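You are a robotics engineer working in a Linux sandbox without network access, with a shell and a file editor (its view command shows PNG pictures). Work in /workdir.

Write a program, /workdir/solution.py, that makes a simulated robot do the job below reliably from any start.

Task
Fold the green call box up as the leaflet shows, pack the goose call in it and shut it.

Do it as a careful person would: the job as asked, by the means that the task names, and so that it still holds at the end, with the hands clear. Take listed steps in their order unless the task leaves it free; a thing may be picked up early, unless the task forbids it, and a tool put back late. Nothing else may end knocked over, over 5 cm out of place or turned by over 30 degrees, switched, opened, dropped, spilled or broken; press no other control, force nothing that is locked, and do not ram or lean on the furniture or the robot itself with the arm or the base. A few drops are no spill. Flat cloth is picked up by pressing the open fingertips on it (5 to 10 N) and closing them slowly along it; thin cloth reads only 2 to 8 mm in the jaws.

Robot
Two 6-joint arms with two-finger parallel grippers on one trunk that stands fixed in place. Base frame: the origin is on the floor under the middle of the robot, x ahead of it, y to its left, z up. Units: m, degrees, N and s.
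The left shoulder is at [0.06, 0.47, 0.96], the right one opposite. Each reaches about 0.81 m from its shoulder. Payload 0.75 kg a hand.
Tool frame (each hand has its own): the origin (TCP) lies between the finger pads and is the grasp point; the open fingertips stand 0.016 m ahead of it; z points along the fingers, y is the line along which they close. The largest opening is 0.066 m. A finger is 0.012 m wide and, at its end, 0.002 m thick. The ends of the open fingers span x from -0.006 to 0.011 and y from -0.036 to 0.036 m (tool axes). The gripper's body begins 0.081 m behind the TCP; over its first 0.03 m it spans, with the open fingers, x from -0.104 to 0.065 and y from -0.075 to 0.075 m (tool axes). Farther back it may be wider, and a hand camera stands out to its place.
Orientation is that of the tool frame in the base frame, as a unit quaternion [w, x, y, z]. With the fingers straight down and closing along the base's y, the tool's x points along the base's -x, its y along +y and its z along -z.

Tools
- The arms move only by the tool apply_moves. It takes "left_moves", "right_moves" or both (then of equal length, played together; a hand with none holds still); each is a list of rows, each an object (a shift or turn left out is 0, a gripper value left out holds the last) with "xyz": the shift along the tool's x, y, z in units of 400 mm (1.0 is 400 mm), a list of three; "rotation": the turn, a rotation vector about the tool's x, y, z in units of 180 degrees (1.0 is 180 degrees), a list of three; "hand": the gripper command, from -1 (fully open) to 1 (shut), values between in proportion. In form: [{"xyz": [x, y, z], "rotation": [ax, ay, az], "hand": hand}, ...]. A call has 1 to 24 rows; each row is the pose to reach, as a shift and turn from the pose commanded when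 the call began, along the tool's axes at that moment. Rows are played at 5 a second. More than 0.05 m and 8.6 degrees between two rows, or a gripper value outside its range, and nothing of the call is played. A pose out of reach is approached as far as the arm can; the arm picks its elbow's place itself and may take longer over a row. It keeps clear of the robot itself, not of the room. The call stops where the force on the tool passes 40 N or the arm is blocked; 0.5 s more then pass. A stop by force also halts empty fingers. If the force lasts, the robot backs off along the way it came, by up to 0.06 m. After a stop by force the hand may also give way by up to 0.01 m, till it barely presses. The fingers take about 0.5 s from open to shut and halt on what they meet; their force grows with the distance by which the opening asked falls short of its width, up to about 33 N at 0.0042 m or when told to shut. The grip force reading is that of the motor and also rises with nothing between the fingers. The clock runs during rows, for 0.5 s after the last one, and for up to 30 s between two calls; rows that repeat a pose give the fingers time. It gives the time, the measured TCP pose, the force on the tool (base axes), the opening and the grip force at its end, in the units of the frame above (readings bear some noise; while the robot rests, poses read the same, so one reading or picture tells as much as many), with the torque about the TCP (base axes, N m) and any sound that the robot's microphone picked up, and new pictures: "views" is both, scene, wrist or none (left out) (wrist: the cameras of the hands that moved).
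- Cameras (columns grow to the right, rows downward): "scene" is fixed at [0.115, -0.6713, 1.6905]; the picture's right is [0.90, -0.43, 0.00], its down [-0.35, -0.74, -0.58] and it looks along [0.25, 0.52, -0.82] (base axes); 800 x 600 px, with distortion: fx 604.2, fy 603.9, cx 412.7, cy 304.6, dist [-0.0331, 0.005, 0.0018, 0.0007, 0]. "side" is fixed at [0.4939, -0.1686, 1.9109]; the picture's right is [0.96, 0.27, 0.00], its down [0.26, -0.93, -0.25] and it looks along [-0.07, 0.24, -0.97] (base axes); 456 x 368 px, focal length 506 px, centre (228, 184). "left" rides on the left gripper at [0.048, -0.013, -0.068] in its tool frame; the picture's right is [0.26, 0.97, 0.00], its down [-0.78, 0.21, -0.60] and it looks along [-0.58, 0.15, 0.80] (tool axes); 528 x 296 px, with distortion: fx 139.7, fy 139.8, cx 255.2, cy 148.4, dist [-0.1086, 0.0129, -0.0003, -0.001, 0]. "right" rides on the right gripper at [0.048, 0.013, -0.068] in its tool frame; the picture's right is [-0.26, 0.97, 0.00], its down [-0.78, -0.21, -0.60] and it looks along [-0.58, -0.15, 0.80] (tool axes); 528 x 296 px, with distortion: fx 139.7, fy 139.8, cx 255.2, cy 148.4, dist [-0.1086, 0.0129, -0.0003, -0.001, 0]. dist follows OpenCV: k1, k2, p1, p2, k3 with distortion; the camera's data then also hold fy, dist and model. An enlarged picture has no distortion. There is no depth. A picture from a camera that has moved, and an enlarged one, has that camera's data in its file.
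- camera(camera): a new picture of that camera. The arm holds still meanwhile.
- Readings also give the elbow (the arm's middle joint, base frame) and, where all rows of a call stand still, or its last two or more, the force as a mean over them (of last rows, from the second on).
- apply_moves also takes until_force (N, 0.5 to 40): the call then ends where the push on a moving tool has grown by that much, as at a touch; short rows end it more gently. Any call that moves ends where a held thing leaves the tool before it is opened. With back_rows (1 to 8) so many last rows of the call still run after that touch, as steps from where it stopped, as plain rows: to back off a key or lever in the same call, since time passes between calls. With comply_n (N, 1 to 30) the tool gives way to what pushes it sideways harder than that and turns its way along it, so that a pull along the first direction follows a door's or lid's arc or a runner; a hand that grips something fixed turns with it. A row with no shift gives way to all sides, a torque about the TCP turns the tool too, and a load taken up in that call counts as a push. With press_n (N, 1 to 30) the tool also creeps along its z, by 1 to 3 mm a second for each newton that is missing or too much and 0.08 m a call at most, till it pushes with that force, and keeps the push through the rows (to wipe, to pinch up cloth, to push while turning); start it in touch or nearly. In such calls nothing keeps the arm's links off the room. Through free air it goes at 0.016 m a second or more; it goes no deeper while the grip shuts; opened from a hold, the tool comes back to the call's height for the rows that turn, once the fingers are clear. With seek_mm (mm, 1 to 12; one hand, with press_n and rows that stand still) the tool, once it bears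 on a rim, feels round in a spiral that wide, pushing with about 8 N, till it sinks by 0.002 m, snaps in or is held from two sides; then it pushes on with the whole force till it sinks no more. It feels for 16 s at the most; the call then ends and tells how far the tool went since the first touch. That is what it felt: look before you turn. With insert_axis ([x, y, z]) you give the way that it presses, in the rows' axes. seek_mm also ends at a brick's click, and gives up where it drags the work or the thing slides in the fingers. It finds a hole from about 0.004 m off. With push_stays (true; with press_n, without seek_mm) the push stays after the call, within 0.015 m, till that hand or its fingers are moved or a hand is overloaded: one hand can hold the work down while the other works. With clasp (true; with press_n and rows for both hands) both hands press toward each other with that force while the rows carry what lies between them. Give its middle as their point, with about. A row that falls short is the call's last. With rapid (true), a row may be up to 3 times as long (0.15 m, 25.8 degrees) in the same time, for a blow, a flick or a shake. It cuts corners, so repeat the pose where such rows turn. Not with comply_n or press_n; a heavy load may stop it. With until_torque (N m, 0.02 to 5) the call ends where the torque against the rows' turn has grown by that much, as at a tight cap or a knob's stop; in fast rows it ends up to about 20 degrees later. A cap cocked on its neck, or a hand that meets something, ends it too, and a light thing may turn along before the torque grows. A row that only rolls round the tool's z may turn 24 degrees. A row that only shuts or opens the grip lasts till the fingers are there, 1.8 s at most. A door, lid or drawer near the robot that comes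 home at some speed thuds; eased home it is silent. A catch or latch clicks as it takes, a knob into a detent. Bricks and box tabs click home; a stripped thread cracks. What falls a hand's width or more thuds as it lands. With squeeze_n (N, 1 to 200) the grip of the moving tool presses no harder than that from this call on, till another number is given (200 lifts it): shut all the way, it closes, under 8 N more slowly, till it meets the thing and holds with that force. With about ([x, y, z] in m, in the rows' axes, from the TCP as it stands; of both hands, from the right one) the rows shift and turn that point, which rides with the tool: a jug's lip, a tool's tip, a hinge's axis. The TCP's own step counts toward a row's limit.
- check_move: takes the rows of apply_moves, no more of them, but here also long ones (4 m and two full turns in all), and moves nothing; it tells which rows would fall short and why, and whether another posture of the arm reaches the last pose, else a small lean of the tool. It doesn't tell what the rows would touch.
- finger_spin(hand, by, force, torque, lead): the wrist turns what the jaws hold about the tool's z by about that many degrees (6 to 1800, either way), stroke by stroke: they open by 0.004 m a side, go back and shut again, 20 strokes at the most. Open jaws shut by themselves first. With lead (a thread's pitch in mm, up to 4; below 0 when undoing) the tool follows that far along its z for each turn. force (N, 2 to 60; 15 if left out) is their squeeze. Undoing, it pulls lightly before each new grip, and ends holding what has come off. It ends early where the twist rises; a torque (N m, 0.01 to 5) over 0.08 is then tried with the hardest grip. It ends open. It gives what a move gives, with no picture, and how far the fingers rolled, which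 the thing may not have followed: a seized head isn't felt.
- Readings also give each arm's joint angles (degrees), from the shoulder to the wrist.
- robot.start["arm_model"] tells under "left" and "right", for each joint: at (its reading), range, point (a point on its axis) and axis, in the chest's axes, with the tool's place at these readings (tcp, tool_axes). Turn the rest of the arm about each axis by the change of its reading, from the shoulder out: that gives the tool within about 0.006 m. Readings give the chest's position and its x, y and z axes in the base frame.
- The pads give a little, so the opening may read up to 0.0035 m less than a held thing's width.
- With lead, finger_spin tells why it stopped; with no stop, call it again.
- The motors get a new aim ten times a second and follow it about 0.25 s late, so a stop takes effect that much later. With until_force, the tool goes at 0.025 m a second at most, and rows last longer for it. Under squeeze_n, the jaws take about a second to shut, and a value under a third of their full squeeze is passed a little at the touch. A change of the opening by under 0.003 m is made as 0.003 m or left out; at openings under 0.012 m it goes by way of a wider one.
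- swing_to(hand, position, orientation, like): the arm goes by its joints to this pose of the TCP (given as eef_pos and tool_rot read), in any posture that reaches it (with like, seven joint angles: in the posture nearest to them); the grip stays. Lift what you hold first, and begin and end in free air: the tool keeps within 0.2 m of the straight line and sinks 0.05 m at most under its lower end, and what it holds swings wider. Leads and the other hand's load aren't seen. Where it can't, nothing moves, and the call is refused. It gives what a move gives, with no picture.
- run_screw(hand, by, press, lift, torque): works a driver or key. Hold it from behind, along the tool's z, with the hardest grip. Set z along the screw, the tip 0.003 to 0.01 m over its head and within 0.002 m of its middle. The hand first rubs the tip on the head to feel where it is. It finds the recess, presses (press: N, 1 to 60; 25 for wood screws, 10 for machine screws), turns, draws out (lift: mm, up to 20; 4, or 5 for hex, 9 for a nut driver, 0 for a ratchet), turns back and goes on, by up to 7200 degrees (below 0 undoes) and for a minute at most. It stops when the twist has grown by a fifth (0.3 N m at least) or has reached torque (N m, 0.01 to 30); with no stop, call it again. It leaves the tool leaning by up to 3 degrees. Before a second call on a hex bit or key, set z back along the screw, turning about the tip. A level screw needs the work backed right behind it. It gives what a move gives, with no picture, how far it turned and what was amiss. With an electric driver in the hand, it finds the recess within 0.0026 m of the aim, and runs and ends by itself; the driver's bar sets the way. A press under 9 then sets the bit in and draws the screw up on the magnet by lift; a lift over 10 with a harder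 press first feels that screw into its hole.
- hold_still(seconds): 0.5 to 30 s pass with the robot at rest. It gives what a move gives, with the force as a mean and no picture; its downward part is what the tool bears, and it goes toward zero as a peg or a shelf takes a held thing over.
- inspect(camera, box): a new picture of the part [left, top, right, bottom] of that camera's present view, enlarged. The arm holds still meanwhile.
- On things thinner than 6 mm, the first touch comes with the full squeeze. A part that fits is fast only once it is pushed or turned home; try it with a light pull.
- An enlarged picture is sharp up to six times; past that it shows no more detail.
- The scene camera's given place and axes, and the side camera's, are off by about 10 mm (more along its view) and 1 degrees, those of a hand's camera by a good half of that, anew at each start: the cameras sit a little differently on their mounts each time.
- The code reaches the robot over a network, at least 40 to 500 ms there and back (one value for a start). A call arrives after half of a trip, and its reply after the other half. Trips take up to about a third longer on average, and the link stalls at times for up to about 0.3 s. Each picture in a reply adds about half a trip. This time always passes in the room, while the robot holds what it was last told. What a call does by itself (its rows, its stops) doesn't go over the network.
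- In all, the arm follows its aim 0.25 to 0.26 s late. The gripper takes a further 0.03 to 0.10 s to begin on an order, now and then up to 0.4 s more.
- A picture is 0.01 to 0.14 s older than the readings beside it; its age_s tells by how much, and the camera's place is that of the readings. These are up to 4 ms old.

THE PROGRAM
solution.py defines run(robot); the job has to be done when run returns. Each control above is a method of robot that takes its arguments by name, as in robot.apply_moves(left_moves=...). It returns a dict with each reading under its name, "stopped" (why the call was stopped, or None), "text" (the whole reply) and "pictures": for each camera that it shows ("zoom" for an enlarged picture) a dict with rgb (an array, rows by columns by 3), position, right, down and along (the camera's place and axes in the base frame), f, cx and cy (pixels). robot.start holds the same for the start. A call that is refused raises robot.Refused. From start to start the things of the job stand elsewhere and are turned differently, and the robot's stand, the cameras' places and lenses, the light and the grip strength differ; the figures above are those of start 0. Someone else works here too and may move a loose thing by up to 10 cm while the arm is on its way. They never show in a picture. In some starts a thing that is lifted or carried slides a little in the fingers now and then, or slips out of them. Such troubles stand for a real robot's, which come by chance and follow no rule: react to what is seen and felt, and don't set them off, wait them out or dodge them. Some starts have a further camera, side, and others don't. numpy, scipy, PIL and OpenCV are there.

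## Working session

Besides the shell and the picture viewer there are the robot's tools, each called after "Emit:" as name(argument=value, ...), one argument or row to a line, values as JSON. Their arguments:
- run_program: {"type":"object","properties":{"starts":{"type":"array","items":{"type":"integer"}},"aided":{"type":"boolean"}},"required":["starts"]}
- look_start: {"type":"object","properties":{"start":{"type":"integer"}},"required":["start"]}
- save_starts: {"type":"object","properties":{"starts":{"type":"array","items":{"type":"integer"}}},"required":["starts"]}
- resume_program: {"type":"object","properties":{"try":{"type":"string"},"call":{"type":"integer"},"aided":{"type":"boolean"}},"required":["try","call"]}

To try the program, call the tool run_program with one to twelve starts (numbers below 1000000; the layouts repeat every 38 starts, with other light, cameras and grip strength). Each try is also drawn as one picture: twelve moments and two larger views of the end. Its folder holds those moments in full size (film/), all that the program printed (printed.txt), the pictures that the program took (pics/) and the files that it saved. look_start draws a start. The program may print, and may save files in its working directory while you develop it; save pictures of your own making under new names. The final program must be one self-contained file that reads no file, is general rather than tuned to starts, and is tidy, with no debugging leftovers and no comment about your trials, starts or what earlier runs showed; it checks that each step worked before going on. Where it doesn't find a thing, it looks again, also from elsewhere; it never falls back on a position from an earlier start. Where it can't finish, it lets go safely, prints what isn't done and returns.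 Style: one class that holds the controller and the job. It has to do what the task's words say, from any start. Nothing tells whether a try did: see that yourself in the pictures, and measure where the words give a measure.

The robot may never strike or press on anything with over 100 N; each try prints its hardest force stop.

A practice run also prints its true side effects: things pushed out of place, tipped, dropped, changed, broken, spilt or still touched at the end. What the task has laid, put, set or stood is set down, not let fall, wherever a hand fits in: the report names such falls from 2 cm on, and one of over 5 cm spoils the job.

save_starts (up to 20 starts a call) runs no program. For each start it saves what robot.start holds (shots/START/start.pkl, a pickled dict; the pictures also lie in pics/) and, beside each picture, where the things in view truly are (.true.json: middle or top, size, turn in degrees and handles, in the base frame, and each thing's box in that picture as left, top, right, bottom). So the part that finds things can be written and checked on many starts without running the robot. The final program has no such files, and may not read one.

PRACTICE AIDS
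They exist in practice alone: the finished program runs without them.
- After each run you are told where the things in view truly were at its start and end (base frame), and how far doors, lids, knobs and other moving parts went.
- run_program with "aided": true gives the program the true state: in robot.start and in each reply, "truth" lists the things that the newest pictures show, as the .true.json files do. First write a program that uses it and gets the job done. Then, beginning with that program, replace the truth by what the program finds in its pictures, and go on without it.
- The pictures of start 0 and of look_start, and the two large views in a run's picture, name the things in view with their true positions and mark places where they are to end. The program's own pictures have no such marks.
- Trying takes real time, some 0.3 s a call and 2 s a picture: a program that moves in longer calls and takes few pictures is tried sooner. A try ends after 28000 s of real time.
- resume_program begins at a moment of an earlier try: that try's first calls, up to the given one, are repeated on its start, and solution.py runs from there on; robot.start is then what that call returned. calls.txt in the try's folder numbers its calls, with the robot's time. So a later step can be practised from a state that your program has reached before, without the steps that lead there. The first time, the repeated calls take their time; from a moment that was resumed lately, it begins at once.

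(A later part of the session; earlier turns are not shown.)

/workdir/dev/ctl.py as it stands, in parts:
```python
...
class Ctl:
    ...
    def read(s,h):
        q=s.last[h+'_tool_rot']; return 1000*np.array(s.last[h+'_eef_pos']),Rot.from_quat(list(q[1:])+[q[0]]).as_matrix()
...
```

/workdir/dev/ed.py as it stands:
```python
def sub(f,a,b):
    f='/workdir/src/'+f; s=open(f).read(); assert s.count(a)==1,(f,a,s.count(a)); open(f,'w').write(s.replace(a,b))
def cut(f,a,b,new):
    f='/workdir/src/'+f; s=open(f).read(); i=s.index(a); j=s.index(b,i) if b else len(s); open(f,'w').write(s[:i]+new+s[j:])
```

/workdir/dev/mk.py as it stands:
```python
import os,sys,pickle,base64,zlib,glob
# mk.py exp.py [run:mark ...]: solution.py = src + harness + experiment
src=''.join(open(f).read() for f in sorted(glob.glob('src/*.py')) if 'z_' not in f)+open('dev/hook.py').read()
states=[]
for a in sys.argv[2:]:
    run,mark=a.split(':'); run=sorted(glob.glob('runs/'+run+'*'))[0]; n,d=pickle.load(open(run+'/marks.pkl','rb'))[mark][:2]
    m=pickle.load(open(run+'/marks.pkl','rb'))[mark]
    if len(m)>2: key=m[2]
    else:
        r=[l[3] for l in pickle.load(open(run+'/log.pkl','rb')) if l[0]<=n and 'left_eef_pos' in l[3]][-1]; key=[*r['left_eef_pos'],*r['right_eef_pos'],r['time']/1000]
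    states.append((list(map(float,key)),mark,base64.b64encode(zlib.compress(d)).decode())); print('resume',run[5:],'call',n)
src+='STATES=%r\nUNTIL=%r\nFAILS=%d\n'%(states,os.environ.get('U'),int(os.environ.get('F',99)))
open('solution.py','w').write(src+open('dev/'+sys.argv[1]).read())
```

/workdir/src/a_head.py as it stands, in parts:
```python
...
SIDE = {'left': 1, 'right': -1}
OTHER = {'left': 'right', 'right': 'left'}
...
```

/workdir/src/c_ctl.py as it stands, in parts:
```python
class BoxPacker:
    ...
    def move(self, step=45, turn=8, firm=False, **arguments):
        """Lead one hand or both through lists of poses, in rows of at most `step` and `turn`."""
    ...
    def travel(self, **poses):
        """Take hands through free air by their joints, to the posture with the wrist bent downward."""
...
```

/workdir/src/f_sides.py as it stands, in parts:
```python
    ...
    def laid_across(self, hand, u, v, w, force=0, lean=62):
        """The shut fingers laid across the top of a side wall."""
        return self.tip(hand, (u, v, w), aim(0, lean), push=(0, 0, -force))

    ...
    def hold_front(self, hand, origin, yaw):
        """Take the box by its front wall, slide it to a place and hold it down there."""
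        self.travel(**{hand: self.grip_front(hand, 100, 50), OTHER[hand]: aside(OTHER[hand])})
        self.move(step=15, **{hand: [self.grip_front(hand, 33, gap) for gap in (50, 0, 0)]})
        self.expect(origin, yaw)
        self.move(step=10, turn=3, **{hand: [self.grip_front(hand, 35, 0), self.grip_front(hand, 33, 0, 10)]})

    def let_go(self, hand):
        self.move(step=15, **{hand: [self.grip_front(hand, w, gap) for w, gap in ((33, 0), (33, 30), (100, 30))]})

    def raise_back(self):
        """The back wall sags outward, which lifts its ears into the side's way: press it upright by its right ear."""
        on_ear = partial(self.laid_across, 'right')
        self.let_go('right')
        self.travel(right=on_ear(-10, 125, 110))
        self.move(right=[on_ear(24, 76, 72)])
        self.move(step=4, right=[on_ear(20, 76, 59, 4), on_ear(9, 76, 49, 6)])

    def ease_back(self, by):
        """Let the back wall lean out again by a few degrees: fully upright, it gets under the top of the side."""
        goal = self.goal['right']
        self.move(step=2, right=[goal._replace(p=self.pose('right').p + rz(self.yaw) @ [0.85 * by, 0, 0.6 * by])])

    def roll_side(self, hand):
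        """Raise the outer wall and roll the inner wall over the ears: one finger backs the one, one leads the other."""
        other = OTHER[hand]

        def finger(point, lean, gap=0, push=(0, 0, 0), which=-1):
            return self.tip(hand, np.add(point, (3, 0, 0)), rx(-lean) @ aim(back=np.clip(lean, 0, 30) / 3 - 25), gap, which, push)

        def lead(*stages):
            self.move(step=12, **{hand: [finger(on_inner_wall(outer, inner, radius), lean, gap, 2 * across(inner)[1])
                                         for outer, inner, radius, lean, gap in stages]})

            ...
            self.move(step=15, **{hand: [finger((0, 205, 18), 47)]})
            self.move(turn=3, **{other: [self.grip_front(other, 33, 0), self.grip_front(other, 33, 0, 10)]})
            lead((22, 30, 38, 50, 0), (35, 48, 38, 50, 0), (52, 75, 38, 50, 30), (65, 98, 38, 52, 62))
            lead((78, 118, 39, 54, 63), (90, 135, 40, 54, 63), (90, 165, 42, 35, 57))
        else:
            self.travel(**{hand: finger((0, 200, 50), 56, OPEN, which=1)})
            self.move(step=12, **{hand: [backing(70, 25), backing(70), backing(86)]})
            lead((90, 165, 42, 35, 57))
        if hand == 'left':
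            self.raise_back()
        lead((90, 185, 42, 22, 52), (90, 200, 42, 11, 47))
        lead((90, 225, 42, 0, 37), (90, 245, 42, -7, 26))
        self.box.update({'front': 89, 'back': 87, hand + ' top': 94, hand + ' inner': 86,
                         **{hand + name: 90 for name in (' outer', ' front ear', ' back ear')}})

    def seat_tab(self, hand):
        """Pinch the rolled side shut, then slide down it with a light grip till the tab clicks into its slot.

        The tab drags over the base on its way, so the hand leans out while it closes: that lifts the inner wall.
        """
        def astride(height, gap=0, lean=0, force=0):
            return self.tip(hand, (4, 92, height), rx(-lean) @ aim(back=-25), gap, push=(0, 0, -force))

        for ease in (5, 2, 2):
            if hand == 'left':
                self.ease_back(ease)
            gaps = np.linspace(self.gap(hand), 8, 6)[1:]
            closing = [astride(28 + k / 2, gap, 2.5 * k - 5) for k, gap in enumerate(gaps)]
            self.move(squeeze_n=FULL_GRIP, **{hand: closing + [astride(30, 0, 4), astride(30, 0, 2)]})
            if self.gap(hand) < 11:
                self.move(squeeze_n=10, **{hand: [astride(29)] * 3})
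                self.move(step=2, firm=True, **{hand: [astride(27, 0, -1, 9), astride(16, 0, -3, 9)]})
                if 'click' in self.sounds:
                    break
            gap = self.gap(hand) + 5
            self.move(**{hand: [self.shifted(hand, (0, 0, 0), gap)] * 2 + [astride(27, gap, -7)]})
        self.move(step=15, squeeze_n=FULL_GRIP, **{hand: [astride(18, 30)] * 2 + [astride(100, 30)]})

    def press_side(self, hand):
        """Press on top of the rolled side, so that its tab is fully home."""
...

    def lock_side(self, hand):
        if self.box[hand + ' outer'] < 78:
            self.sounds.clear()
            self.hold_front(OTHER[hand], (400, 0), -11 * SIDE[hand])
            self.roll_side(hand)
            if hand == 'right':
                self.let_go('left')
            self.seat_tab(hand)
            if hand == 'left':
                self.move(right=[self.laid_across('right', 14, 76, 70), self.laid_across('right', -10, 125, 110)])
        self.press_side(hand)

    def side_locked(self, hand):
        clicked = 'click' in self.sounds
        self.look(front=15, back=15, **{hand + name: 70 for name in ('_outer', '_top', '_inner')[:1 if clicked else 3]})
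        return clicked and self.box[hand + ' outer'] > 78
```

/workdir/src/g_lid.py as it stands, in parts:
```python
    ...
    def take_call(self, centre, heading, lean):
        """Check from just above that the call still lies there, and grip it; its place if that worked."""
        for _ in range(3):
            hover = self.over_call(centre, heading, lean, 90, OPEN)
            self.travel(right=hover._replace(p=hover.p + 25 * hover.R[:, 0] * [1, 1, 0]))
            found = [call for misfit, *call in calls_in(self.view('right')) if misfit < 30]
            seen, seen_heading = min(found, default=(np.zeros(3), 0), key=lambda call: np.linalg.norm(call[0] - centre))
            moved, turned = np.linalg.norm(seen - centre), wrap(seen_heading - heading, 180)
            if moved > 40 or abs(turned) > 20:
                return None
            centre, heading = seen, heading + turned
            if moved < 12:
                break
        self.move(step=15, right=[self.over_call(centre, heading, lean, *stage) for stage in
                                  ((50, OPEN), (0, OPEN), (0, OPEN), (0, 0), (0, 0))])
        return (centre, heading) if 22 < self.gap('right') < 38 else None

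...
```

```bash
cd /workdir && cp -r src /tmp/src_before_late && python3 - <<'E'
exec(open('dev/ed.py').read())
cut('f_sides.py','    def raise_back(self):','    def roll_side(','''    def raise_back(self):
        """Press the back wall upright by its right ear and let it go again.

        Sagging, it lifts its ears into the way of the left side's top; fully upright, it gets under that top itself.
        """
        on_ear = partial(self.laid_across, 'right')
        self.move(right=[on_ear(24, 76, 72)])
        self.move(step=4, right=[on_ear(21, 76, 60, 3), on_ear(7, 76, 48, 6)])
        self.move(right=[on_ear(12, 76, 72)])

''')
sub('f_sides.py','''        if hand == 'left':
            self.raise_back()
        lead((90, 185''','''        lead((90, 185''')
sub('f_sides.py','''        for ease in (5, 2, 2):
            if hand == 'left':
                self.ease_back(ease)
''','''        for _ in range(3):
            if hand == 'left':
                self.raise_back()
''')
cut('f_sides.py','    def lock_side(self, hand):','    def side_locked(','''    def lock_side(self, hand):
        if self.box[hand + ' outer'] < 78:
            self.sounds.clear()
            self.hold_front(OTHER[hand], (400, 0), -11 * SIDE[hand])
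            self.roll_side(hand)
            self.let_go(OTHER[hand])
            if hand == 'left':
                self.travel(right=self.laid_across('right', -10, 125, 110))
            self.seat_tab(hand)
            if hand == 'left':
                self.move(right=[self.laid_across('right', -10, 125, 110)])
        self.press_side(hand)

''')
E
F=3 python3 dev/mk.py s9.py && python3 dev/dry.py 1 | tail -3; cat dev/dry.py | head -40
```

```text
== shut call 229 t=596
The box is folded, packed and shut.
time 596 calls 229
# dry run of solution.py on a kinematic stand-in: reach, joint limits, clearances to table, deck and the other hand
import sys,pickle,numpy as np,os
from scipy.spatial import cKDTree
start=pickle.load(open('shots/%s/start.pkl'%(sys.argv[1] if len(sys.argv)>1 else 8),'rb'))
import json; start['truth']=[t for c in start['pictures'] for t in json.load(open('shots/%s/pics/000_%s.true.json'%(sys.argv[1] if len(sys.argv)>1 else 8,c)))['things']]
src=open('solution.py').read(); os.makedirs('/tmp/dry',exist_ok=True); os.chdir('/tmp/dry'); G={}; exec(src,G); G['DRY']=True; G['say']=lambda *a:print(*a) if a[0]=='==' else None
globals().update({k:G[k] for k in 'forward inverse linkage turn_by Rotation LIMITS HANDS Dev'.split()})
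def boxpts(x,y,z,d=8):
    g=np.stack(np.meshgrid(*[np.linspace(a,b,max(2,int(abs(b-a)/d)+1)) for a,b in(x,y,z)]),-1).reshape(-1,3); return g
def hand_pts(h,gap):
    P=[boxpts((-20,20),(-75,75),(-70,-95)),boxpts((20,35),(-40,40),(-90,-95)),boxpts((-30,25),(-28,28),(-95,-165)),boxpts((-104,-60),(-22,22),(-92,-130)),boxpts((-60,-30),(-15,15),(-110,-130)),
       boxpts((45,65),np.array([-23,-3])*(1 if h=='left' else -1),(-68,-88)),boxpts((-35,35),(-35,35),(-165,-235),12)]
    F=[]
    for t in np.arange(8,88,6):
        w=min(6+.34*t,27); a=.09*t; b=min(2+.37*t,24)
        for s in(1,-1): F+=[[2.5+x,s*(gap/2+y),16-t] for x in(-w,0,w) for y in(a,b)]
    return np.vstack(P),np.array(F)
class Fake:
    class Refused(Exception): pass
    def __init__(s):
        s.start=start; s.t=0; s.n=0; s.q={h:np.delete(np.array(start[h+'_joint angles']),2) for h in HANDS}; s.gap={h:66. for h in HANDS}; s.dev=None
    def state(s):
        r=dict(heard='click',stopped=None,text='',time=s.t,pictures={},truth=start['truth'])
        for h in HANDS:
            p,R=forward(h,s.q[h]); x=Rotation.from_matrix(R).as_quat()
            r.update({h+'_eef_pos':p/1000,h+'_tool_rot':[x[3],*x[:3]],h+'_joint angles':np.insert(s.q[h],2,0),h+'_finger_gap':max(s.gap[h],3)/1000,h+'_wrist_force':np.zeros(3),h+'_gripper_force':0})
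        return r
    def hold_still(s,seconds): s.t+=seconds; s.n+=1; return s.state()
    def camera(s,**k): s.n+=1; return s.state()
    inspect=swing_to=camera
    def apply_moves(s,**k):
        s.n+=1; rows={h:k[h+'_moves'] for h in HANDS if h+'_moves' in k}; base={h:forward(h,s.q[h]) for h in rows}; worst={}
        def note(key,v,lim):
            if v<lim: worst[key]=min(worst.get(key,1e9),v)
        N=len(next(iter(rows.values())))
        for i in range(N):
            for h in rows:
                r=rows[h][i]; p,R=base[h]; q=inverse(h,p+R@np.array(r['xyz'])*400,R@turn_by(np.array(r['rotation'])*180),s.q[h])
                if q is None: note(h+' unreachable',0,1); continue
                note(h+' jump',-np.abs(q-s.q[h]).max(),-20); s.q[h]=q; s.gap[h]=33*(1-r['hand'])
```

Emit:
run_program(
  starts=[42,48,49,50,51,52,53,54],
  aided=true,
)

```text
start 42: the program ran to its end; ended at 592 s after 309 calls; force stops 0; side effects: none; picture: runs/072_start42/film.png
truly, at the start (base frame, m): green call box middle [0.356, 0.152, 0.741], turned -92.0 degrees; goose call middle [0.413, -0.194, 0.756], turned 89.0 degrees; green call box inside top [0.36, 0.152, 0.743], turned -92.0 degrees; green call box right inner wall middle [0.348, -0.044, 0.741], turned to -0.0 degrees (shut 90.0, open 0.0); green call box right wall top middle [0.349, -0.011, 0.741], turned to -0.0 degrees (shut 90.0, open 0.0); green call box right outer wall middle [0.351, 0.023, 0.741], turned to -0.0 degrees (shut 90.0, open 0.0); green call box right back ear middle [0.432, 0.031, 0.741], turned to 0.0 degrees (shut 90.0, open 0.0); green call box right lid wing middle [0.514, 0.036, 0.741], turned to 0.0 degrees (shut 90.0, open 0.0); green call box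 right front ear middle [0.271, 0.038, 0.741], turned to -0.0 degrees (shut 90.0, open 0.0); green call box left wall top middle [0.363, 0.315, 0.741], turned to -0.0 degrees (shut 90.0, open 0.0); green call box left outer wall middle [0.362, 0.281, 0.741], turned to -0.0 degrees (shut 90.0, open 0.0); green call box left inner wall middle [0.365, 0.348, 0.741], turned to -0.0 degrees (shut 90.0, open 0.0); green call box left back ear middle [0.442, 0.266, 0.741], turned to 0.0 degrees (shut 90.0, open 0.0); green call box left front ear middle [0.281, 0.273, 0.741], turned to -0.0 degrees (shut 90.0, open 0.0); green call box left lid wing middle [0.523, 0.254, 0.741], turned to 0.0 degrees (shut 90.0, open 0.0); green call box back wall middle [0.438, 0.148, 0.741], turned to -0.0 degrees (shut 90.0, open 0.0)
truly, at the end (base frame, m): green call box middle [0.342, 0.023, 0.791], turned -115.0 degrees; goose call middle [0.578, -0.286, 0.756], turned 90.0 degrees; green call box inside top [0.345, 0.022, 0.788], turned -115.0 degrees; green call box right inner wall middle [0.258, -0.154, 0.792], turned to 0.4 degrees (shut 90.0, open 0.0); green call box left front ear middle [0.403, 0.099, 0.829], turned to 89.8 degrees (shut 90.0, open 0.0); green call box left outer wall middle [0.414, 0.119, 0.797], turned to 52.4 degrees (shut 90.0, open 0.0); green call box left wall top middle [0.446, 0.124, 0.804], turned to 33.4 degrees (shut 90.0, open 0.0); green call box right wall top middle [0.272, -0.124, 0.792], turned to 0.4 degrees (shut 90.0, open 0.0); green call box left inner wall middle [0.447, 0.093, 0.808], turned to 71.2 degrees (shut 90.0, open 0.0); green call box right outer wall middle [0.287, -0.094, 0.792], turned to -0.6 degrees (shut 90.0,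 open 0.0); green call box right front ear middle [0.324, -0.068, 0.83], turned to 102.0 degrees (shut 90.0, open 0.0); green call box right lid wing middle [0.408, -0.129, 0.743], turned to 0.1 degrees (shut 90.0, open 0.0); green call box left back ear middle [0.421, 0.092, 0.765], turned to 87.0 degrees (shut 90.0, open 0.0); green call box right back ear middle [0.34, -0.079, 0.765], turned to 94.1 degrees (shut 90.0, open 0.0); green call box front wall middle [0.357, 0.016, 0.851], turned to 85.3 degrees (shut 90.0, open 0.0); green call box left lid wing middle [0.501, 0.069, 0.743], turned to 1.1 degrees (shut 90.0, open 0.0)
truly, parts that move: green call box right inner wall turns from 90 (shut) to 0 (open) degrees: -0 at the start, -0.1 to 1.6 on the way, 0.4 at the end; green call box right wall top turns from 90 (shut) to 0 (open) degrees: -0 at the start, -0.6 to 1.9 on the way, 0.4 at the end; green call box right outer wall turns from 90 (shut) to 0 (open) degrees: -0 at the start, -1.2 to 7.2 on the way, -0.6 at the end; green call box right back ear turns from 90 (shut) to 0 (open) degrees: 0 at the start, -19.6 to 161.3 on the way, 94.1 at the end; green call box right lid wing turns from 90 (shut) to 0 (open) degrees: 0 at the start, 0 to 0.2 on the way, 0.1 at the end; green call box right front ear turns from 90 (shut) to 0 (open) degrees: -0 at the start, -27.8 to 172 on the way, 102 at the end; green call box left wall top turns from 90 (shut) to 0 (open) degrees: -0 at the start, -0 to 69.2 on the way, 33.4 at the end; green call box left outer wall turns from 90 (shut) to 0 (open) degrees: -0 at the start, -2.7 to 90.8 on the way, 52.4 at the end
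Not done: lock the left side, lock the right side, fold the wings and the flap, pack the call, shut the lid (the box is not to be seen in a shape that is known).

start 48: the program ran to its end; ended at 603 s after 269 calls; force stops 0; side effects: none; picture: runs/072_start48/film.png
truly, at the start (base frame, m): green call box middle [0.337, 0.062, 0.741], turned -69.0 degrees; goose call middle [0.384, -0.362, 0.756], turned 85.0 degrees; green call box inside top [0.341, 0.063, 0.743], turned -69.0 degrees; green call box left outer wall middle [0.291, 0.182, 0.741], turned to -0.0 degrees (shut 90.0, open 0.0); green call box left back ear middle [0.371, 0.2, 0.741], turned to 0.0 degrees (shut 90.0, open 0.0); green call box back wall middle [0.414, 0.09, 0.741], turned to -0.0 degrees (shut 90.0, open 0.0); green call box left wall top middle [0.279, 0.214, 0.741], turned to -0.0 degrees (shut 90.0, open 0.0); green call box left front ear middle [0.22, 0.143, 0.741], turned to -0.0 degrees (shut 90.0, open 0.0); green call box front wall middle [0.26, 0.033, 0.741], turned to 0.0 degrees (shut 90.0, open 0.0); green call box left inner wall middle [0.268, 0.245, 0.741], turned to -0.0 degrees (shut 90.0, open 0.0); green call box left lid wing middle [0.45, 0.221, 0.741], turned to 0.0 degrees (shut 90.0, open 0.0); green call box lid middle [0.489, 0.119, 0.741], turned to -0.0 degrees (shut 90.0, open 0.0); green call box right inner wall middle [0.406, -0.122, 0.741], turned to -0.0 degrees (shut 90.0, open 0.0); green call box right back ear middle [0.454, -0.02, 0.741], turned to 0.0 degrees (shut 90.0, open 0.0); green call box right outer wall middle [0.382, -0.059, 0.741], turned to -0.0 degrees (shut 90.0, open 0.0); green call box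 right wall top middle [0.394, -0.091, 0.741], turned to -0.0 degrees (shut 90.0, open 0.0)
truly, at the end (base frame, m): green call box middle [0.395, 0.023, 0.786], turned -78.0 degrees; goose call middle [0.584, -0.278, 0.756], turned 89.0 degrees; green call box inside top [0.398, 0.023, 0.783], turned -78.0 degrees; green call box left wall top middle [0.411, 0.165, 0.811], turned to 33.9 degrees (shut 90.0, open 0.0); green call box left inner wall middle [0.428, 0.141, 0.819], turned to 72.8 degrees (shut 90.0, open 0.0); green call box right inner wall middle [0.436, -0.169, 0.787], turned to 0.8 degrees (shut 90.0, open 0.0); green call box left outer wall middle [0.391, 0.142, 0.798], turned to 52.1 degrees (shut 90.0, open 0.0); green call box left front ear middle [0.386, 0.118, 0.829], turned to 90.0 degrees (shut 90.0, open 0.0); green call box right wall top middle [0.428, -0.137, 0.786], turned to 0.6 degrees (shut 90.0, open 0.0); green call box left back ear middle [0.421, 0.126, 0.771], turned to 87.6 degrees (shut 90.0, open 0.0); green call box left lid wing middle [0.503, 0.157, 0.768], turned to 0.0 degrees (shut 90.0, open 0.0); green call box right outer wall middle [0.422, -0.104, 0.786], turned to -0.4 degrees (shut 90.0, open 0.0); green call box right front ear middle [0.424, -0.063, 0.83], turned to 102.1 degrees (shut 90.0, open 0.0); green call box front wall middle [0.393, 0.023, 0.848], turned to 84.2 degrees (shut 90.0, open 0.0); green call box right back ear middle [0.461, -0.061, 0.772], turned to 89.0 degrees (shut 90.0, open 0.0); green call box back wall middle [0.449, 0.034, 0.751], turned to 77.1 degrees (shut 90.0, open 0.0)
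truly, parts that move: green call box left outer wall turns from 90 (shut) to 0 (open) degrees: -0 at the start, -0 to 90.8 on the way, 52.1 at the end; green call box left back ear turns from 90 (shut) to 0 (open) degrees: 0 at the start, -26 to 163 on the way, 87.6 at the end; green call box back wall turns from 90 (shut) to 0 (open) degrees: -0 at the start, -0 to 147 on the way, 77.1 at the end; green call box left wall top turns from 90 (shut) to 0 (open) degrees: -0 at the start, -0 to 66.1 on the way, 33.9 at the end; green call box left front ear turns from 90 (shut) to 0 (open) degrees: -0 at the start, -38 to 172 on the way, 90 at the end; green call box front wall turns from 90 (shut) to 0 (open) degrees: 0 at the start, 0 to 150.8 on the way, 84.2 at the end; green call box left inner wall turns from 90 (shut) to 0 (open) degrees: -0 at the start, -0 to 123.5 on the way, 72.8 at the end; green call box left lid wing turns from 90 (shut) to 0 (open) degrees: 0 at the start, 0 to 0.1 on the way, 0 at the end
Not done: lock the left side, lock the right side, fold the wings and the flap, pack the call, shut the lid (the box is not to be seen in a shape that is known).

start 49: the program ran to its end; ended at 296 s after 176 calls; force stops 2, the hardest at 40 N; side effects: none; picture: runs/072_start49/film.png
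truly, at the start (base frame, m): green call box middle [0.317, 0.086, 0.741], turned -76.0 degrees; goose call middle [0.582, -0.177, 0.756], turned -105.0 degrees; green call box inside top [0.32, 0.087, 0.743], turned -76.0 degrees; green call box left back ear middle [0.367, 0.219, 0.741], turned to 0.0 degrees (shut 90.0, open 0.0); green call box left outer wall middle [0.286, 0.211, 0.741], turned to -0.0 degrees (shut 90.0, open 0.0); green call box left lid wing middle [0.449, 0.23, 0.741], turned to 0.0 degrees (shut 90.0, open 0.0); green call box left wall top middle [0.278, 0.244, 0.741], turned to -0.0 degrees (shut 90.0, open 0.0); green call box back wall middle [0.396, 0.105, 0.741], turned to -0.0 degrees (shut 90.0, open 0.0); green call box left inner wall middle [0.27, 0.276, 0.741], turned to -0.0 degrees (shut 90.0, open 0.0); green call box lid middle [0.474, 0.124, 0.741], turned to -0.0 degrees (shut 90.0, open 0.0); green call box left front ear middle [0.211, 0.181, 0.741], turned to -0.0 degrees (shut 90.0, open 0.0); green call box front wall middle [0.237, 0.067, 0.741], turned to 0.0 degrees (shut 90.0, open 0.0); green call box tuck flap middle [0.549, 0.142, 0.741], turned to -0.0 degrees (shut 90.0, open 0.0); green call box right back ear middle [0.423, -0.009, 0.741], turned to 0.0 degrees (shut 90.0, open 0.0); green call box right lid wing middle [0.5, 0.018, 0.741], turned to 0.0 degrees (shut 90.0, open 0.0); green call box right outer wall middle [0.347, -0.04, 0.741], turned to -0.0 degrees (shut 90.0, open 0.0)
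truly, at the end (base frame, m): green call box middle [0.385, -0.003, 0.741], turned -89.0 degrees; goose call middle [0.582, -0.177, 0.756], turned -105.0 degrees; green call box inside top [0.389, -0.003, 0.743], turned -89.0 degrees; green call box right inner wall middle [0.389, -0.199, 0.742], turned to -0.0 degrees (shut 90.0, open 0.0); green call box left inner wall middle [0.381, 0.193, 0.743], turned to -0.1 degrees (shut 90.0, open 0.0); green call box right wall top middle [0.389, -0.166, 0.742], turned to -0.0 degrees (shut 90.0, open 0.0); green call box left wall top middle [0.382, 0.16, 0.742], turned to -0.0 degrees (shut 90.0, open 0.0); green call box left lid wing middle [0.459, 0.108, 0.849], turned to 0.1 degrees (shut 90.0, open 0.0); green call box right lid wing middle [0.463, -0.111, 0.849], turned to 0.2 degrees (shut 90.0, open 0.0); green call box right front ear middle [0.325, -0.119, 0.771], turned to -28.5 degrees (shut 90.0, open 0.0); green call box left front ear middle [0.321, 0.11, 0.771], turned to -28.5 degrees (shut 90.0, open 0.0); green call box right outer wall middle [0.388, -0.132, 0.742], turned to 0.2 degrees (shut 90.0, open 0.0); green call box left outer wall middle [0.383, 0.126, 0.742], turned to 0.7 degrees (shut 90.0, open 0.0); green call box left back ear middle [0.442, 0.115, 0.77], turned to -14.1 degrees (shut 90.0, open 0.0); green call box right back ear middle [0.447, -0.119, 0.77], turned to -14.1 degrees (shut 90.0, open 0.0); green call box tuck flap middle [0.49, -0.001, 0.92], turned to 0.0 degrees (shut 90.0, open 0.0)
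truly, parts that move: green call box left back ear turns from 90 (shut) to 0 (open) degrees: 0 at the start, -29.7 to 0.2 on the way, -14.1 at the end; green call box left outer wall turns from 90 (shut) to 0 (open) degrees: -0 at the start, -0 to 0.9 on the way, 0.7 at the end; green call box left lid wing turns from 90 (shut) to 0 (open) degrees: 0 at the start, 0 to 0.1 on the way, 0.1 at the end; green call box left wall top turns from 90 (shut) to 0 (open) degrees: -0 at the start, -0.1 to -0 on the way, -0 at the end; green call box back wall turns from 90 (shut) to 0 (open) degrees: -0 at the start, -0 to 148.6 on the way, 85 at the end; green call box left inner wall turns from 90 (shut) to 0 (open) degrees: -0 at the start, -0.1 to -0 on the way, -0.1 at the end; green call box lid turns from 90 (shut) to 0 (open) degrees: -0 at the start, -39.9 to 43.3 on the way, -17.3 at the end; green call box left front ear turns from 90 (shut) to 0 (open) degrees: -0 at the start, -52.8 to 0.1 on the way, -28.5 at the end
Not done: turn the box, fold the left ears, fold the right ears, lock the left side, lock the right side, fold the wings and the flap, pack the call, shut the lid (the box is not to be seen in a shape that is known).

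start 50: the program ran to its end; ended at 372 s after 191 calls; force stops 0; side effects: none; picture: runs/072_start50/film.png
truly, at the start (base frame, m): green call box middle [0.292, 0.061, 0.741], turned -62.0 degrees; goose call middle [0.472, -0.143, 0.756], turned -78.0 degrees; green call box inside top [0.296, 0.063, 0.743], turned -62.0 degrees; green call box left lid wing middle [0.383, 0.235, 0.741], turned to 0.0 degrees (shut 90.0, open 0.0); green call box left back ear middle [0.307, 0.203, 0.741], turned to 0.0 degrees (shut 90.0, open 0.0); green call box lid middle [0.435, 0.139, 0.741], turned to -0.0 degrees (shut 90.0, open 0.0); green call box back wall middle [0.365, 0.1, 0.741], turned to -0.0 degrees (shut 90.0, open 0.0); green call box left outer wall middle [0.231, 0.175, 0.741], turned to -0.0 degrees (shut 90.0, open 0.0); green call box tuck flap middle [0.503, 0.175, 0.741], turned to -0.0 degrees (shut 90.0, open 0.0); green call box left wall top middle [0.215, 0.205, 0.741], turned to -0.0 degrees (shut 90.0, open 0.0); green call box right inner wall middle [0.385, -0.111, 0.741], turned to -0.0 degrees (shut 90.0, open 0.0); green call box right front ear middle [0.277, -0.08, 0.741], turned to -0.0 degrees (shut 90.0, open 0.0); green call box right wall top middle [0.37, -0.082, 0.741], turned to -0.0 degrees (shut 90.0, open 0.0); green call box left inner wall middle [0.199, 0.234, 0.741], turned to -0.0 degrees (shut 90.0, open 0.0); green call box right outer wall middle [0.354, -0.052, 0.741], turned to -0.0 degrees (shut 90.0, open 0.0); green call box right lid wing middle [0.487, 0.043, 0.741], turned to 0.0 degrees (shut 90.0, open 0.0)
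truly, at the end (base frame, m): green call box middle [0.415, 0.044, 0.741], turned -107.0 degrees; goose call middle [0.585, -0.271, 0.756], turned -90.0 degrees; green call box inside top [0.419, 0.043, 0.743], turned -107.0 degrees; green call box left wall top middle [0.456, 0.175, 0.792], turned to 33.4 degrees (shut 90.0, open 0.0); green call box left inner wall middle [0.449, 0.153, 0.813], turned to 60.1 degrees (shut 90.0, open 0.0); green call box left front ear middle [0.415, 0.142, 0.771], turned to 93.4 degrees (shut 90.0, open 0.0); green call box left outer wall middle [0.45, 0.156, 0.765], turned to 50.1 degrees (shut 90.0, open 0.0); green call box right inner wall middle [0.356, -0.143, 0.742], turned to 0.4 degrees (shut 90.0, open 0.0); green call box right lid wing middle [0.472, -0.089, 0.844], turned to 0.2 degrees (shut 90.0, open 0.0); green call box left back ear middle [0.483, 0.125, 0.776], turned to 82.6 degrees (shut 90.0, open 0.0); green call box left lid wing middle [0.537, 0.12, 0.844], turned to 0.1 degrees (shut 90.0, open 0.0); green call box right wall top middle [0.366, -0.112, 0.742], turned to 0.8 degrees (shut 90.0, open 0.0); green call box front wall middle [0.365, 0.059, 0.772], turned to 88.6 degrees (shut 90.0, open 0.0); green call box right outer wall middle [0.376, -0.079, 0.742], turned to 0.0 degrees (shut 90.0, open 0.0); green call box right back ear middle [0.426, -0.056, 0.776], turned to 96.3 degrees (shut 90.0, open 0.0); green call box right front ear middle [0.359, -0.033, 0.771], turned to 102.6 degrees (shut 90.0, open 0.0)
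truly, parts that move: green call box left lid wing turns from 90 (shut) to 0 (open) degrees: 0 at the start, 0 to 0.1 on the way, 0.1 at the end; green call box left back ear turns from 90 (shut) to 0 (open) degrees: 0 at the start, -24.1 to 163.9 on the way, 82.6 at the end; green call box lid turns from 90 (shut) to 0 (open) degrees: -0 at the start, -36.8 to 59.7 on the way, -6.3 at the end; green call box back wall turns from 90 (shut) to 0 (open) degrees: -0 at the start, -0 to 146.4 on the way, 70.4 at the end; green call box left outer wall turns from 90 (shut) to 0 (open) degrees: -0 at the start, -0 to 90.8 on the way, 50.1 at the end; green call box tuck flap turns from 90 (shut) to 0 (open) degrees: -0 at the start, -0.1 to 8.2 on the way, 2.1 at the end; green call box left wall top turns from 90 (shut) to 0 (open) degrees: -0 at the start, -0.1 to 65.4 on the way, 33.4 at the end; green call box right inner wall turns from 90 (shut) to 0 (open) degrees: -0 at the start, -0 to 0.4 on the way, 0.4 at the end
Not done: lock the left side, lock the right side, fold the wings and the flap, pack the call, shut the lid (it found no way there; nothing moved).

start 51: the program ran to its end; ended at 421 s after 252 calls; force stops 0; side effects: none; picture: runs/072_start51/film.png
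truly, at the start (base frame, m): green call box middle [0.351, 0.12, 0.741], turned -97.0 degrees; goose call middle [0.479, -0.119, 0.756], turned -165.0 degrees; green call box inside top [0.355, 0.119, 0.743], turned -97.0 degrees; green call box right inner wall middle [0.326, -0.074, 0.741], turned to -0.0 degrees (shut 90.0, open 0.0); green call box right wall top middle [0.33, -0.042, 0.741], turned to -0.0 degrees (shut 90.0, open 0.0); green call box right outer wall middle [0.335, -0.008, 0.741], turned to -0.0 degrees (shut 90.0, open 0.0); green call box right back ear middle [0.416, -0.007, 0.741], turned to 0.0 degrees (shut 90.0, open 0.0); green call box right front ear middle [0.256, 0.013, 0.741], turned to -0.0 degrees (shut 90.0, open 0.0); green call box right lid wing middle [0.498, -0.009, 0.741], turned to 0.0 degrees (shut 90.0, open 0.0); green call box left outer wall middle [0.367, 0.248, 0.741], turned to -0.0 degrees (shut 90.0, open 0.0); green call box left wall top middle [0.371, 0.281, 0.741], turned to -0.0 degrees (shut 90.0, open 0.0); green call box left front ear middle [0.286, 0.247, 0.741], turned to -0.0 degrees (shut 90.0, open 0.0); green call box left inner wall middle [0.375, 0.314, 0.741], turned to -0.0 degrees (shut 90.0, open 0.0); green call box left back ear middle [0.445, 0.226, 0.741], turned to 0.0 degrees (shut 90.0, open 0.0); green call box back wall middle [0.432, 0.11, 0.741], turned to -0.0 degrees (shut 90.0, open 0.0); green call box front wall middle [0.27, 0.13, 0.741], turned to -0.0 degrees (shut 90.0, open 0.0)
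truly, at the end (base frame, m): green call box middle [0.347, 0.064, 0.742], turned 0.0 degrees; goose call middle [0.585, -0.274, 0.756], turned -90.0 degrees; green call box inside top [0.347, 0.068, 0.743], turned 0.0 degrees; green call box tuck flap middle [0.346, 0.303, 0.742], turned to 0.9 degrees (shut 90.0, open 0.0); green call box lid middle [0.347, 0.226, 0.742], turned to -0.0 degrees (shut 90.0, open 0.0); green call box left lid wing middle [0.237, 0.226, 0.742], turned to -0.0 degrees (shut 90.0, open 0.0); green call box right lid wing middle [0.456, 0.227, 0.742], turned to 0.2 degrees (shut 90.0, open 0.0); green call box back wall middle [0.347, 0.146, 0.742], turned to 0.0 degrees (shut 90.0, open 0.0); green call box left back ear middle [0.229, 0.144, 0.742], turned to 0.0 degrees (shut 90.0, open 0.0); green call box right back ear middle [0.464, 0.145, 0.742], turned to 0.3 degrees (shut 90.0, open 0.0); green call box left outer wall middle [0.218, 0.063, 0.741], turned to -0.6 degrees (shut 90.0, open 0.0); green call box right outer wall middle [0.476, 0.064, 0.742], turned to 0.2 degrees (shut 90.0, open 0.0); green call box front wall middle [0.348, -0.017, 0.748], turned to 11.5 degrees (shut 90.0, open 0.0); green call box left wall top middle [0.184, 0.063, 0.741], turned to -0.0 degrees (shut 90.0, open 0.0); green call box right wall top middle [0.51, 0.064, 0.742], turned to 0.5 degrees (shut 90.0, open 0.0); green call box left inner wall middle [0.151, 0.063, 0.74], turned to -0.0 degrees (shut 90.0, open 0.0)
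truly, parts that move: green call box right inner wall turns from 90 (shut) to 0 (open) degrees: -0 at the start, -0 to -0 on the way, -0 at the end; green call box right wall top turns from 90 (shut) to 0 (open) degrees: -0 at the start, -0 to 0.7 on the way, 0.5 at the end; green call box right outer wall turns from 90 (shut) to 0 (open) degrees: -0 at the start, -0 to 0.4 on the way, 0.2 at the end; green call box right back ear turns from 90 (shut) to 0 (open) degrees: 0 at the start, 0 to 0.3 on the way, 0.3 at the end; green call box right front ear turns from 90 (shut) to 0 (open) degrees: -0 at the start, -1.5 to 0.2 on the way, -0.3 at the end; green call box right lid wing turns from 90 (shut) to 0 (open) degrees: 0 at the start, 0 to 0.2 on the way, 0.2 at the end; green call box left outer wall turns from 90 (shut) to 0 (open) degrees: -0 at the start, -0.7 to -0 on the way, -0.6 at the end; green call box left wall top turns from 90 (shut) to 0 (open) degrees: -0 at the start, -0 to -0 on the way, -0 at the end
Not done: fold the front and back walls, turn the box, fold the left ears, fold the right ears, lock the left side, lock the right side, fold the wings and the flap, pack the call, shut the lid (no fingertip gets under the blank).

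start 52: the program ran to its end; ended at 578 s after 268 calls; force stops 0; side effects: none; picture: runs/072_start52/film.png
truly, at the start (base frame, m): green call box middle [0.331, 0.033, 0.741], turned -73.0 degrees; goose call middle [0.357, -0.281, 0.756], turned -60.0 degrees; green call box inside top [0.335, 0.035, 0.743], turned -73.0 degrees; green call box back wall middle [0.409, 0.058, 0.741], turned to -0.0 degrees (shut 90.0, open 0.0); green call box right inner wall middle [0.39, -0.153, 0.741], turned to -0.0 degrees (shut 90.0, open 0.0); green call box left back ear middle [0.373, 0.17, 0.741], turned to 0.0 degrees (shut 90.0, open 0.0); green call box left outer wall middle [0.292, 0.156, 0.741], turned to -0.0 degrees (shut 90.0, open 0.0); green call box right wall top middle [0.38, -0.122, 0.741], turned to -0.0 degrees (shut 90.0, open 0.0); green call box front wall middle [0.253, 0.009, 0.741], turned to 0.0 degrees (shut 90.0, open 0.0); green call box right outer wall middle [0.37, -0.09, 0.741], turned to -0.0 degrees (shut 90.0, open 0.0); green call box lid middle [0.486, 0.082, 0.741], turned to -0.0 degrees (shut 90.0, open 0.0); green call box left wall top middle [0.282, 0.189, 0.741], turned to -0.0 degrees (shut 90.0, open 0.0); green call box left front ear middle [0.219, 0.121, 0.741], turned to -0.0 degrees (shut 90.0, open 0.0); green call box right front ear middle [0.289, -0.103, 0.741], turned to -0.0 degrees (shut 90.0, open 0.0); green call box right back ear middle [0.443, -0.055, 0.741], turned to 0.0 degrees (shut 90.0, open 0.0); green call box left lid wing middle [0.453, 0.186, 0.741], turned to 0.0 degrees (shut 90.0, open 0.0)
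truly, at the end (base frame, m): green call box middle [0.324, 0.047, 0.791], turned -117.0 degrees; goose call middle [0.585, -0.271, 0.756], turned -90.0 degrees; green call box inside top [0.326, 0.045, 0.788], turned -117.0 degrees; green call box left front ear middle [0.384, 0.123, 0.83], turned to 90.0 degrees (shut 90.0, open 0.0); green call box left wall top middle [0.429, 0.146, 0.806], turned to 33.7 degrees (shut 90.0, open 0.0); green call box left outer wall middle [0.397, 0.141, 0.798], turned to 52.3 degrees (shut 90.0, open 0.0); green call box left inner wall middle [0.429, 0.115, 0.811], turned to 72.6 degrees (shut 90.0, open 0.0); green call box right inner wall middle [0.224, -0.121, 0.789], turned to 0.6 degrees (shut 90.0, open 0.0); green call box left back ear middle [0.406, 0.113, 0.766], turned to 86.2 degrees (shut 90.0, open 0.0); green call box right lid wing middle [0.388, -0.109, 0.747], turned to 0.5 degrees (shut 90.0, open 0.0); green call box right wall top middle [0.243, -0.094, 0.79], turned to 0.4 degrees (shut 90.0, open 0.0); green call box front wall middle [0.334, 0.042, 0.853], turned to 84.5 degrees (shut 90.0, open 0.0); green call box right front ear middle [0.301, -0.042, 0.833], turned to 102.0 degrees (shut 90.0, open 0.0); green call box right outer wall middle [0.262, -0.066, 0.792], turned to -8.6 degrees (shut 90.0, open 0.0); green call box right back ear middle [0.32, -0.059, 0.769], turned to 88.4 degrees (shut 90.0, open 0.0); green call box left lid wing middle [0.487, 0.086, 0.744], turned to 1.0 degrees (shut 90.0, open 0.0)
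truly, parts that move: green call box back wall turns from 90 (shut) to 0 (open) degrees: -0 at the start, -0 to 145.9 on the way, 75.8 at the end; green call box right inner wall turns from 90 (shut) to 0 (open) degrees: -0 at the start, -0.9 to 2.2 on the way, 0.6 at the end; green call box left back ear turns from 90 (shut) to 0 (open) degrees: 0 at the start, -22.6 to 162.7 on the way, 86.2 at the end; green call box left outer wall turns from 90 (shut) to 0 (open) degrees: -0 at the start, -0 to 90.8 on the way, 52.3 at the end; green call box right wall top turns from 90 (shut) to 0 (open) degrees: -0 at the start, -0.7 to 2.7 on the way, 0.4 at the end; green call box front wall turns from 90 (shut) to 0 (open) degrees: 0 at the start, 0 to 149.7 on the way, 84.5 at the end; green call box right outer wall turns from 90 (shut) to 0 (open) degrees: -0 at the start, -10.8 to 9.4 on the way, -8.6 at the end; green call box lid turns from 90 (shut) to 0 (open) degrees: -0 at the start, -37.2 to 57.9 on the way, -7.2 at the end
Not done: lock the left side, lock the right side, fold the wings and the flap, pack the call, shut the lid (the box is not to be seen in a shape that is known).

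start 53: the program ran to its end; ended at 568 s after 284 calls; force stops 0; side effects: none; picture: runs/072_start53/film.png
truly, at the start (base frame, m): green call box middle [0.23, 0.05, 0.741], turned -93.0 degrees; goose call middle [0.315, -0.258, 0.756], turned -122.0 degrees; green call box inside top [0.234, 0.049, 0.743], turned -93.0 degrees; green call box back wall middle [0.312, 0.046, 0.741], turned to -0.0 degrees (shut 90.0, open 0.0); green call box lid middle [0.393, 0.042, 0.741], turned to -0.0 degrees (shut 90.0, open 0.0); green call box left lid wing middle [0.398, 0.151, 0.741], turned to 0.0 degrees (shut 90.0, open 0.0); green call box left back ear middle [0.316, 0.163, 0.741], turned to 0.0 degrees (shut 90.0, open 0.0); green call box tuck flap middle [0.469, 0.038, 0.741], turned to -0.0 degrees (shut 90.0, open 0.0); green call box right lid wing middle [0.388, -0.067, 0.741], turned to 0.0 degrees (shut 90.0, open 0.0); green call box right back ear middle [0.305, -0.072, 0.741], turned to 0.0 degrees (shut 90.0, open 0.0); green call box left outer wall middle [0.236, 0.178, 0.741], turned to -0.0 degrees (shut 90.0, open 0.0); green call box left wall top middle [0.238, 0.212, 0.741], turned to -0.0 degrees (shut 90.0, open 0.0); green call box right outer wall middle [0.224, -0.079, 0.741], turned to -0.0 degrees (shut 90.0, open 0.0); green call box front wall middle [0.149, 0.053, 0.741], turned to 0.0 degrees (shut 90.0, open 0.0); green call box left inner wall middle [0.24, 0.245, 0.741], turned to -0.0 degrees (shut 90.0, open 0.0); green call box left front ear middle [0.155, 0.171, 0.741], turned to -0.0 degrees (shut 90.0, open 0.0)
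truly, at the end (base frame, m): green call box middle [0.337, 0.055, 0.794], turned -113.0 degrees; goose call middle [0.585, -0.273, 0.756], turned -89.0 degrees; green call box inside top [0.339, 0.054, 0.791], turned -113.0 degrees; green call box left front ear middle [0.396, 0.134, 0.827], turned to 89.9 degrees (shut 90.0, open 0.0); green call box left outer wall middle [0.404, 0.154, 0.796], turned to 52.3 degrees (shut 90.0, open 0.0); green call box left wall top middle [0.436, 0.161, 0.8], turned to 33.2 degrees (shut 90.0, open 0.0); green call box left inner wall middle [0.44, 0.13, 0.803], turned to 70.5 degrees (shut 90.0, open 0.0); green call box left back ear middle [0.408, 0.128, 0.765], turned to 88.7 degrees (shut 90.0, open 0.0); green call box front wall middle [0.357, 0.048, 0.851], turned to 88.0 degrees (shut 90.0, open 0.0); green call box right inner wall middle [0.221, -0.093, 0.79], turned to 1.4 degrees (shut 90.0, open 0.0); green call box right lid wing middle [0.405, -0.093, 0.748], turned to 0.1 degrees (shut 90.0, open 0.0); green call box right wall top middle [0.247, -0.073, 0.792], turned to 1.4 degrees (shut 90.0, open 0.0); green call box right front ear middle [0.325, -0.037, 0.832], turned to 102.1 degrees (shut 90.0, open 0.0); green call box right outer wall middle [0.274, -0.053, 0.795], turned to -33.0 degrees (shut 90.0, open 0.0); green call box left lid wing middle [0.489, 0.109, 0.742], turned to 0.7 degrees (shut 90.0, open 0.0); green call box right back ear middle [0.333, -0.051, 0.77], turned to 81.5 degrees (shut 90.0, open 0.0)
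truly, parts that move: green call box back wall turns from 90 (shut) to 0 (open) degrees: -0 at the start, -0 to 146.4 on the way, 82.3 at the end; green call box lid turns from 90 (shut) to 0 (open) degrees: -0 at the start, -36.9 to 57.1 on the way, -3.7 at the end; green call box left lid wing turns from 90 (shut) to 0 (open) degrees: 0 at the start, 0 to 0.7 on the way, 0.7 at the end; green call box left back ear turns from 90 (shut) to 0 (open) degrees: 0 at the start, -24 to 160.3 on the way, 88.7 at the end; green call box tuck flap turns from 90 (shut) to 0 (open) degrees: -0 at the start, -0 to 8 on the way, 1.4 at the end; green call box right lid wing turns from 90 (shut) to 0 (open) degrees: 0 at the start, 0 to 0.2 on the way, 0.1 at the end; green call box right back ear turns from 90 (shut) to 0 (open) degrees: 0 at the start, -24 to 160.6 on the way, 81.5 at the end; green call box left outer wall turns from 90 (shut) to 0 (open) degrees: -0 at the start, -0 to 90.8 on the way, 52.3 at the end
Not done: lock the left side, lock the right side, fold the wings and the flap, pack the call, shut the lid (the box is not to be seen in a shape that is known).

start 54: the program ran to its end; ended at 529 s after 292 calls; force stops 0; side effects: none; picture: runs/072_start54/film.png
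truly, at the start (base frame, m): green call box middle [0.281, 0.174, 0.741], turned -103.0 degrees; goose call middle [0.433, -0.027, 0.756], turned 57.0 degrees; green call box inside top [0.285, 0.173, 0.743], turned -103.0 degrees; green call box right back ear middle [0.334, 0.042, 0.741], turned to 0.0 degrees (shut 90.0, open 0.0); green call box right lid wing middle [0.415, 0.032, 0.741], turned to 0.0 degrees (shut 90.0, open 0.0); green call box right inner wall middle [0.238, -0.017, 0.741], turned to -0.0 degrees (shut 90.0, open 0.0); green call box right wall top middle [0.245, 0.015, 0.741], turned to -0.0 degrees (shut 90.0, open 0.0); green call box left inner wall middle [0.323, 0.365, 0.741], turned to -0.0 degrees (shut 90.0, open 0.0); green call box left back ear middle [0.385, 0.271, 0.741], turned to 0.0 degrees (shut 90.0, open 0.0); green call box right outer wall middle [0.252, 0.048, 0.741], turned to -0.0 degrees (shut 90.0, open 0.0); green call box left wall top middle [0.316, 0.333, 0.741], turned to -0.0 degrees (shut 90.0, open 0.0); green call box left lid wing middle [0.463, 0.245, 0.741], turned to 0.0 degrees (shut 90.0, open 0.0); green call box left outer wall middle [0.309, 0.3, 0.741], turned to -0.0 degrees (shut 90.0, open 0.0); leaflet middle [0.668, 0.257, 0.873], turned -85.0 degrees; green call box back wall middle [0.361, 0.156, 0.741], turned to -0.0 degrees (shut 90.0, open 0.0); green call box lid middle [0.439, 0.138, 0.741], turned to -0.0 degrees (shut 90.0, open 0.0)
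truly, at the end (base frame, m): green call box middle [0.341, -0.041, 0.792], turned -92.0 degrees; goose call middle [0.574, -0.278, 0.756], turned 85.0 degrees; green call box inside top [0.344, -0.041, 0.788], turned -92.0 degrees; green call box right inner wall middle [0.324, -0.236, 0.791], turned to 0.6 degrees (shut 90.0, open 0.0); green call box right wall top middle [0.329, -0.203, 0.791], turned to 0.4 degrees (shut 90.0, open 0.0); green call box right outer wall middle [0.333, -0.169, 0.792], turned to -6.2 degrees (shut 90.0, open 0.0); green call box right front ear middle [0.359, -0.131, 0.83], turned to 102.0 degrees (shut 90.0, open 0.0); green call box right back ear middle [0.379, -0.135, 0.768], turned to 94.7 degrees (shut 90.0, open 0.0); green call box left wall top middle [0.395, 0.094, 0.804], turned to 34.1 degrees (shut 90.0, open 0.0); green call box right lid wing middle [0.461, -0.155, 0.746], turned to 0.0 degrees (shut 90.0, open 0.0); green call box left outer wall middle [0.369, 0.076, 0.797], turned to 50.9 degrees (shut 90.0, open 0.0); green call box left front ear middle [0.366, 0.054, 0.828], turned to 90.0 degrees (shut 90.0, open 0.0); green call box left inner wall middle [0.409, 0.067, 0.808], turned to 72.1 degrees (shut 90.0, open 0.0); green call box front wall middle [0.357, -0.041, 0.851], turned to 87.7 degrees (shut 90.0, open 0.0); leaflet middle [0.668, 0.257, 0.873], turned -85.0 degrees; green call box left back ear middle [0.386, 0.053, 0.766], turned to 89.1 degrees (shut 90.0, open 0.0)
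truly, parts that move: green call box right back ear turns from 90 (shut) to 0 (open) degrees: 0 at the start, -27.8 to 168.3 on the way, 94.7 at the end; green call box right lid wing turns from 90 (shut) to 0 (open) degrees: 0 at the start, -0.1 to 0.3 on the way, 0 at the end; green call box right inner wall turns from 90 (shut) to 0 (open) degrees: -0 at the start, -0.4 to 1.9 on the way, 0.6 at the end; green call box right wall top turns from 90 (shut) to 0 (open) degrees: -0 at the start, -0.4 to 2.2 on the way, 0.4 at the end; green call box left inner wall turns from 90 (shut) to 0 (open) degrees: -0 at the start, -0.1 to 122.4 on the way, 72.1 at the end; green call box left back ear turns from 90 (shut) to 0 (open) degrees: 0 at the start, -27.8 to 160.8 on the way, 89.1 at the end; green call box right outer wall turns from 90 (shut) to 0 (open) degrees: -0 at the start, -6.7 to 8.9 on the way, -6.2 at the end; green call box left wall top turns from 90 (shut) to 0 (open) degrees: -0 at the start, -0 to 69.4 on the way, 34.1 at the end
Not done: lock the left side, lock the right side, fold the wings and the flap, pack the call, shut the lid (the box is not to be seen in a shape that is known).
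```

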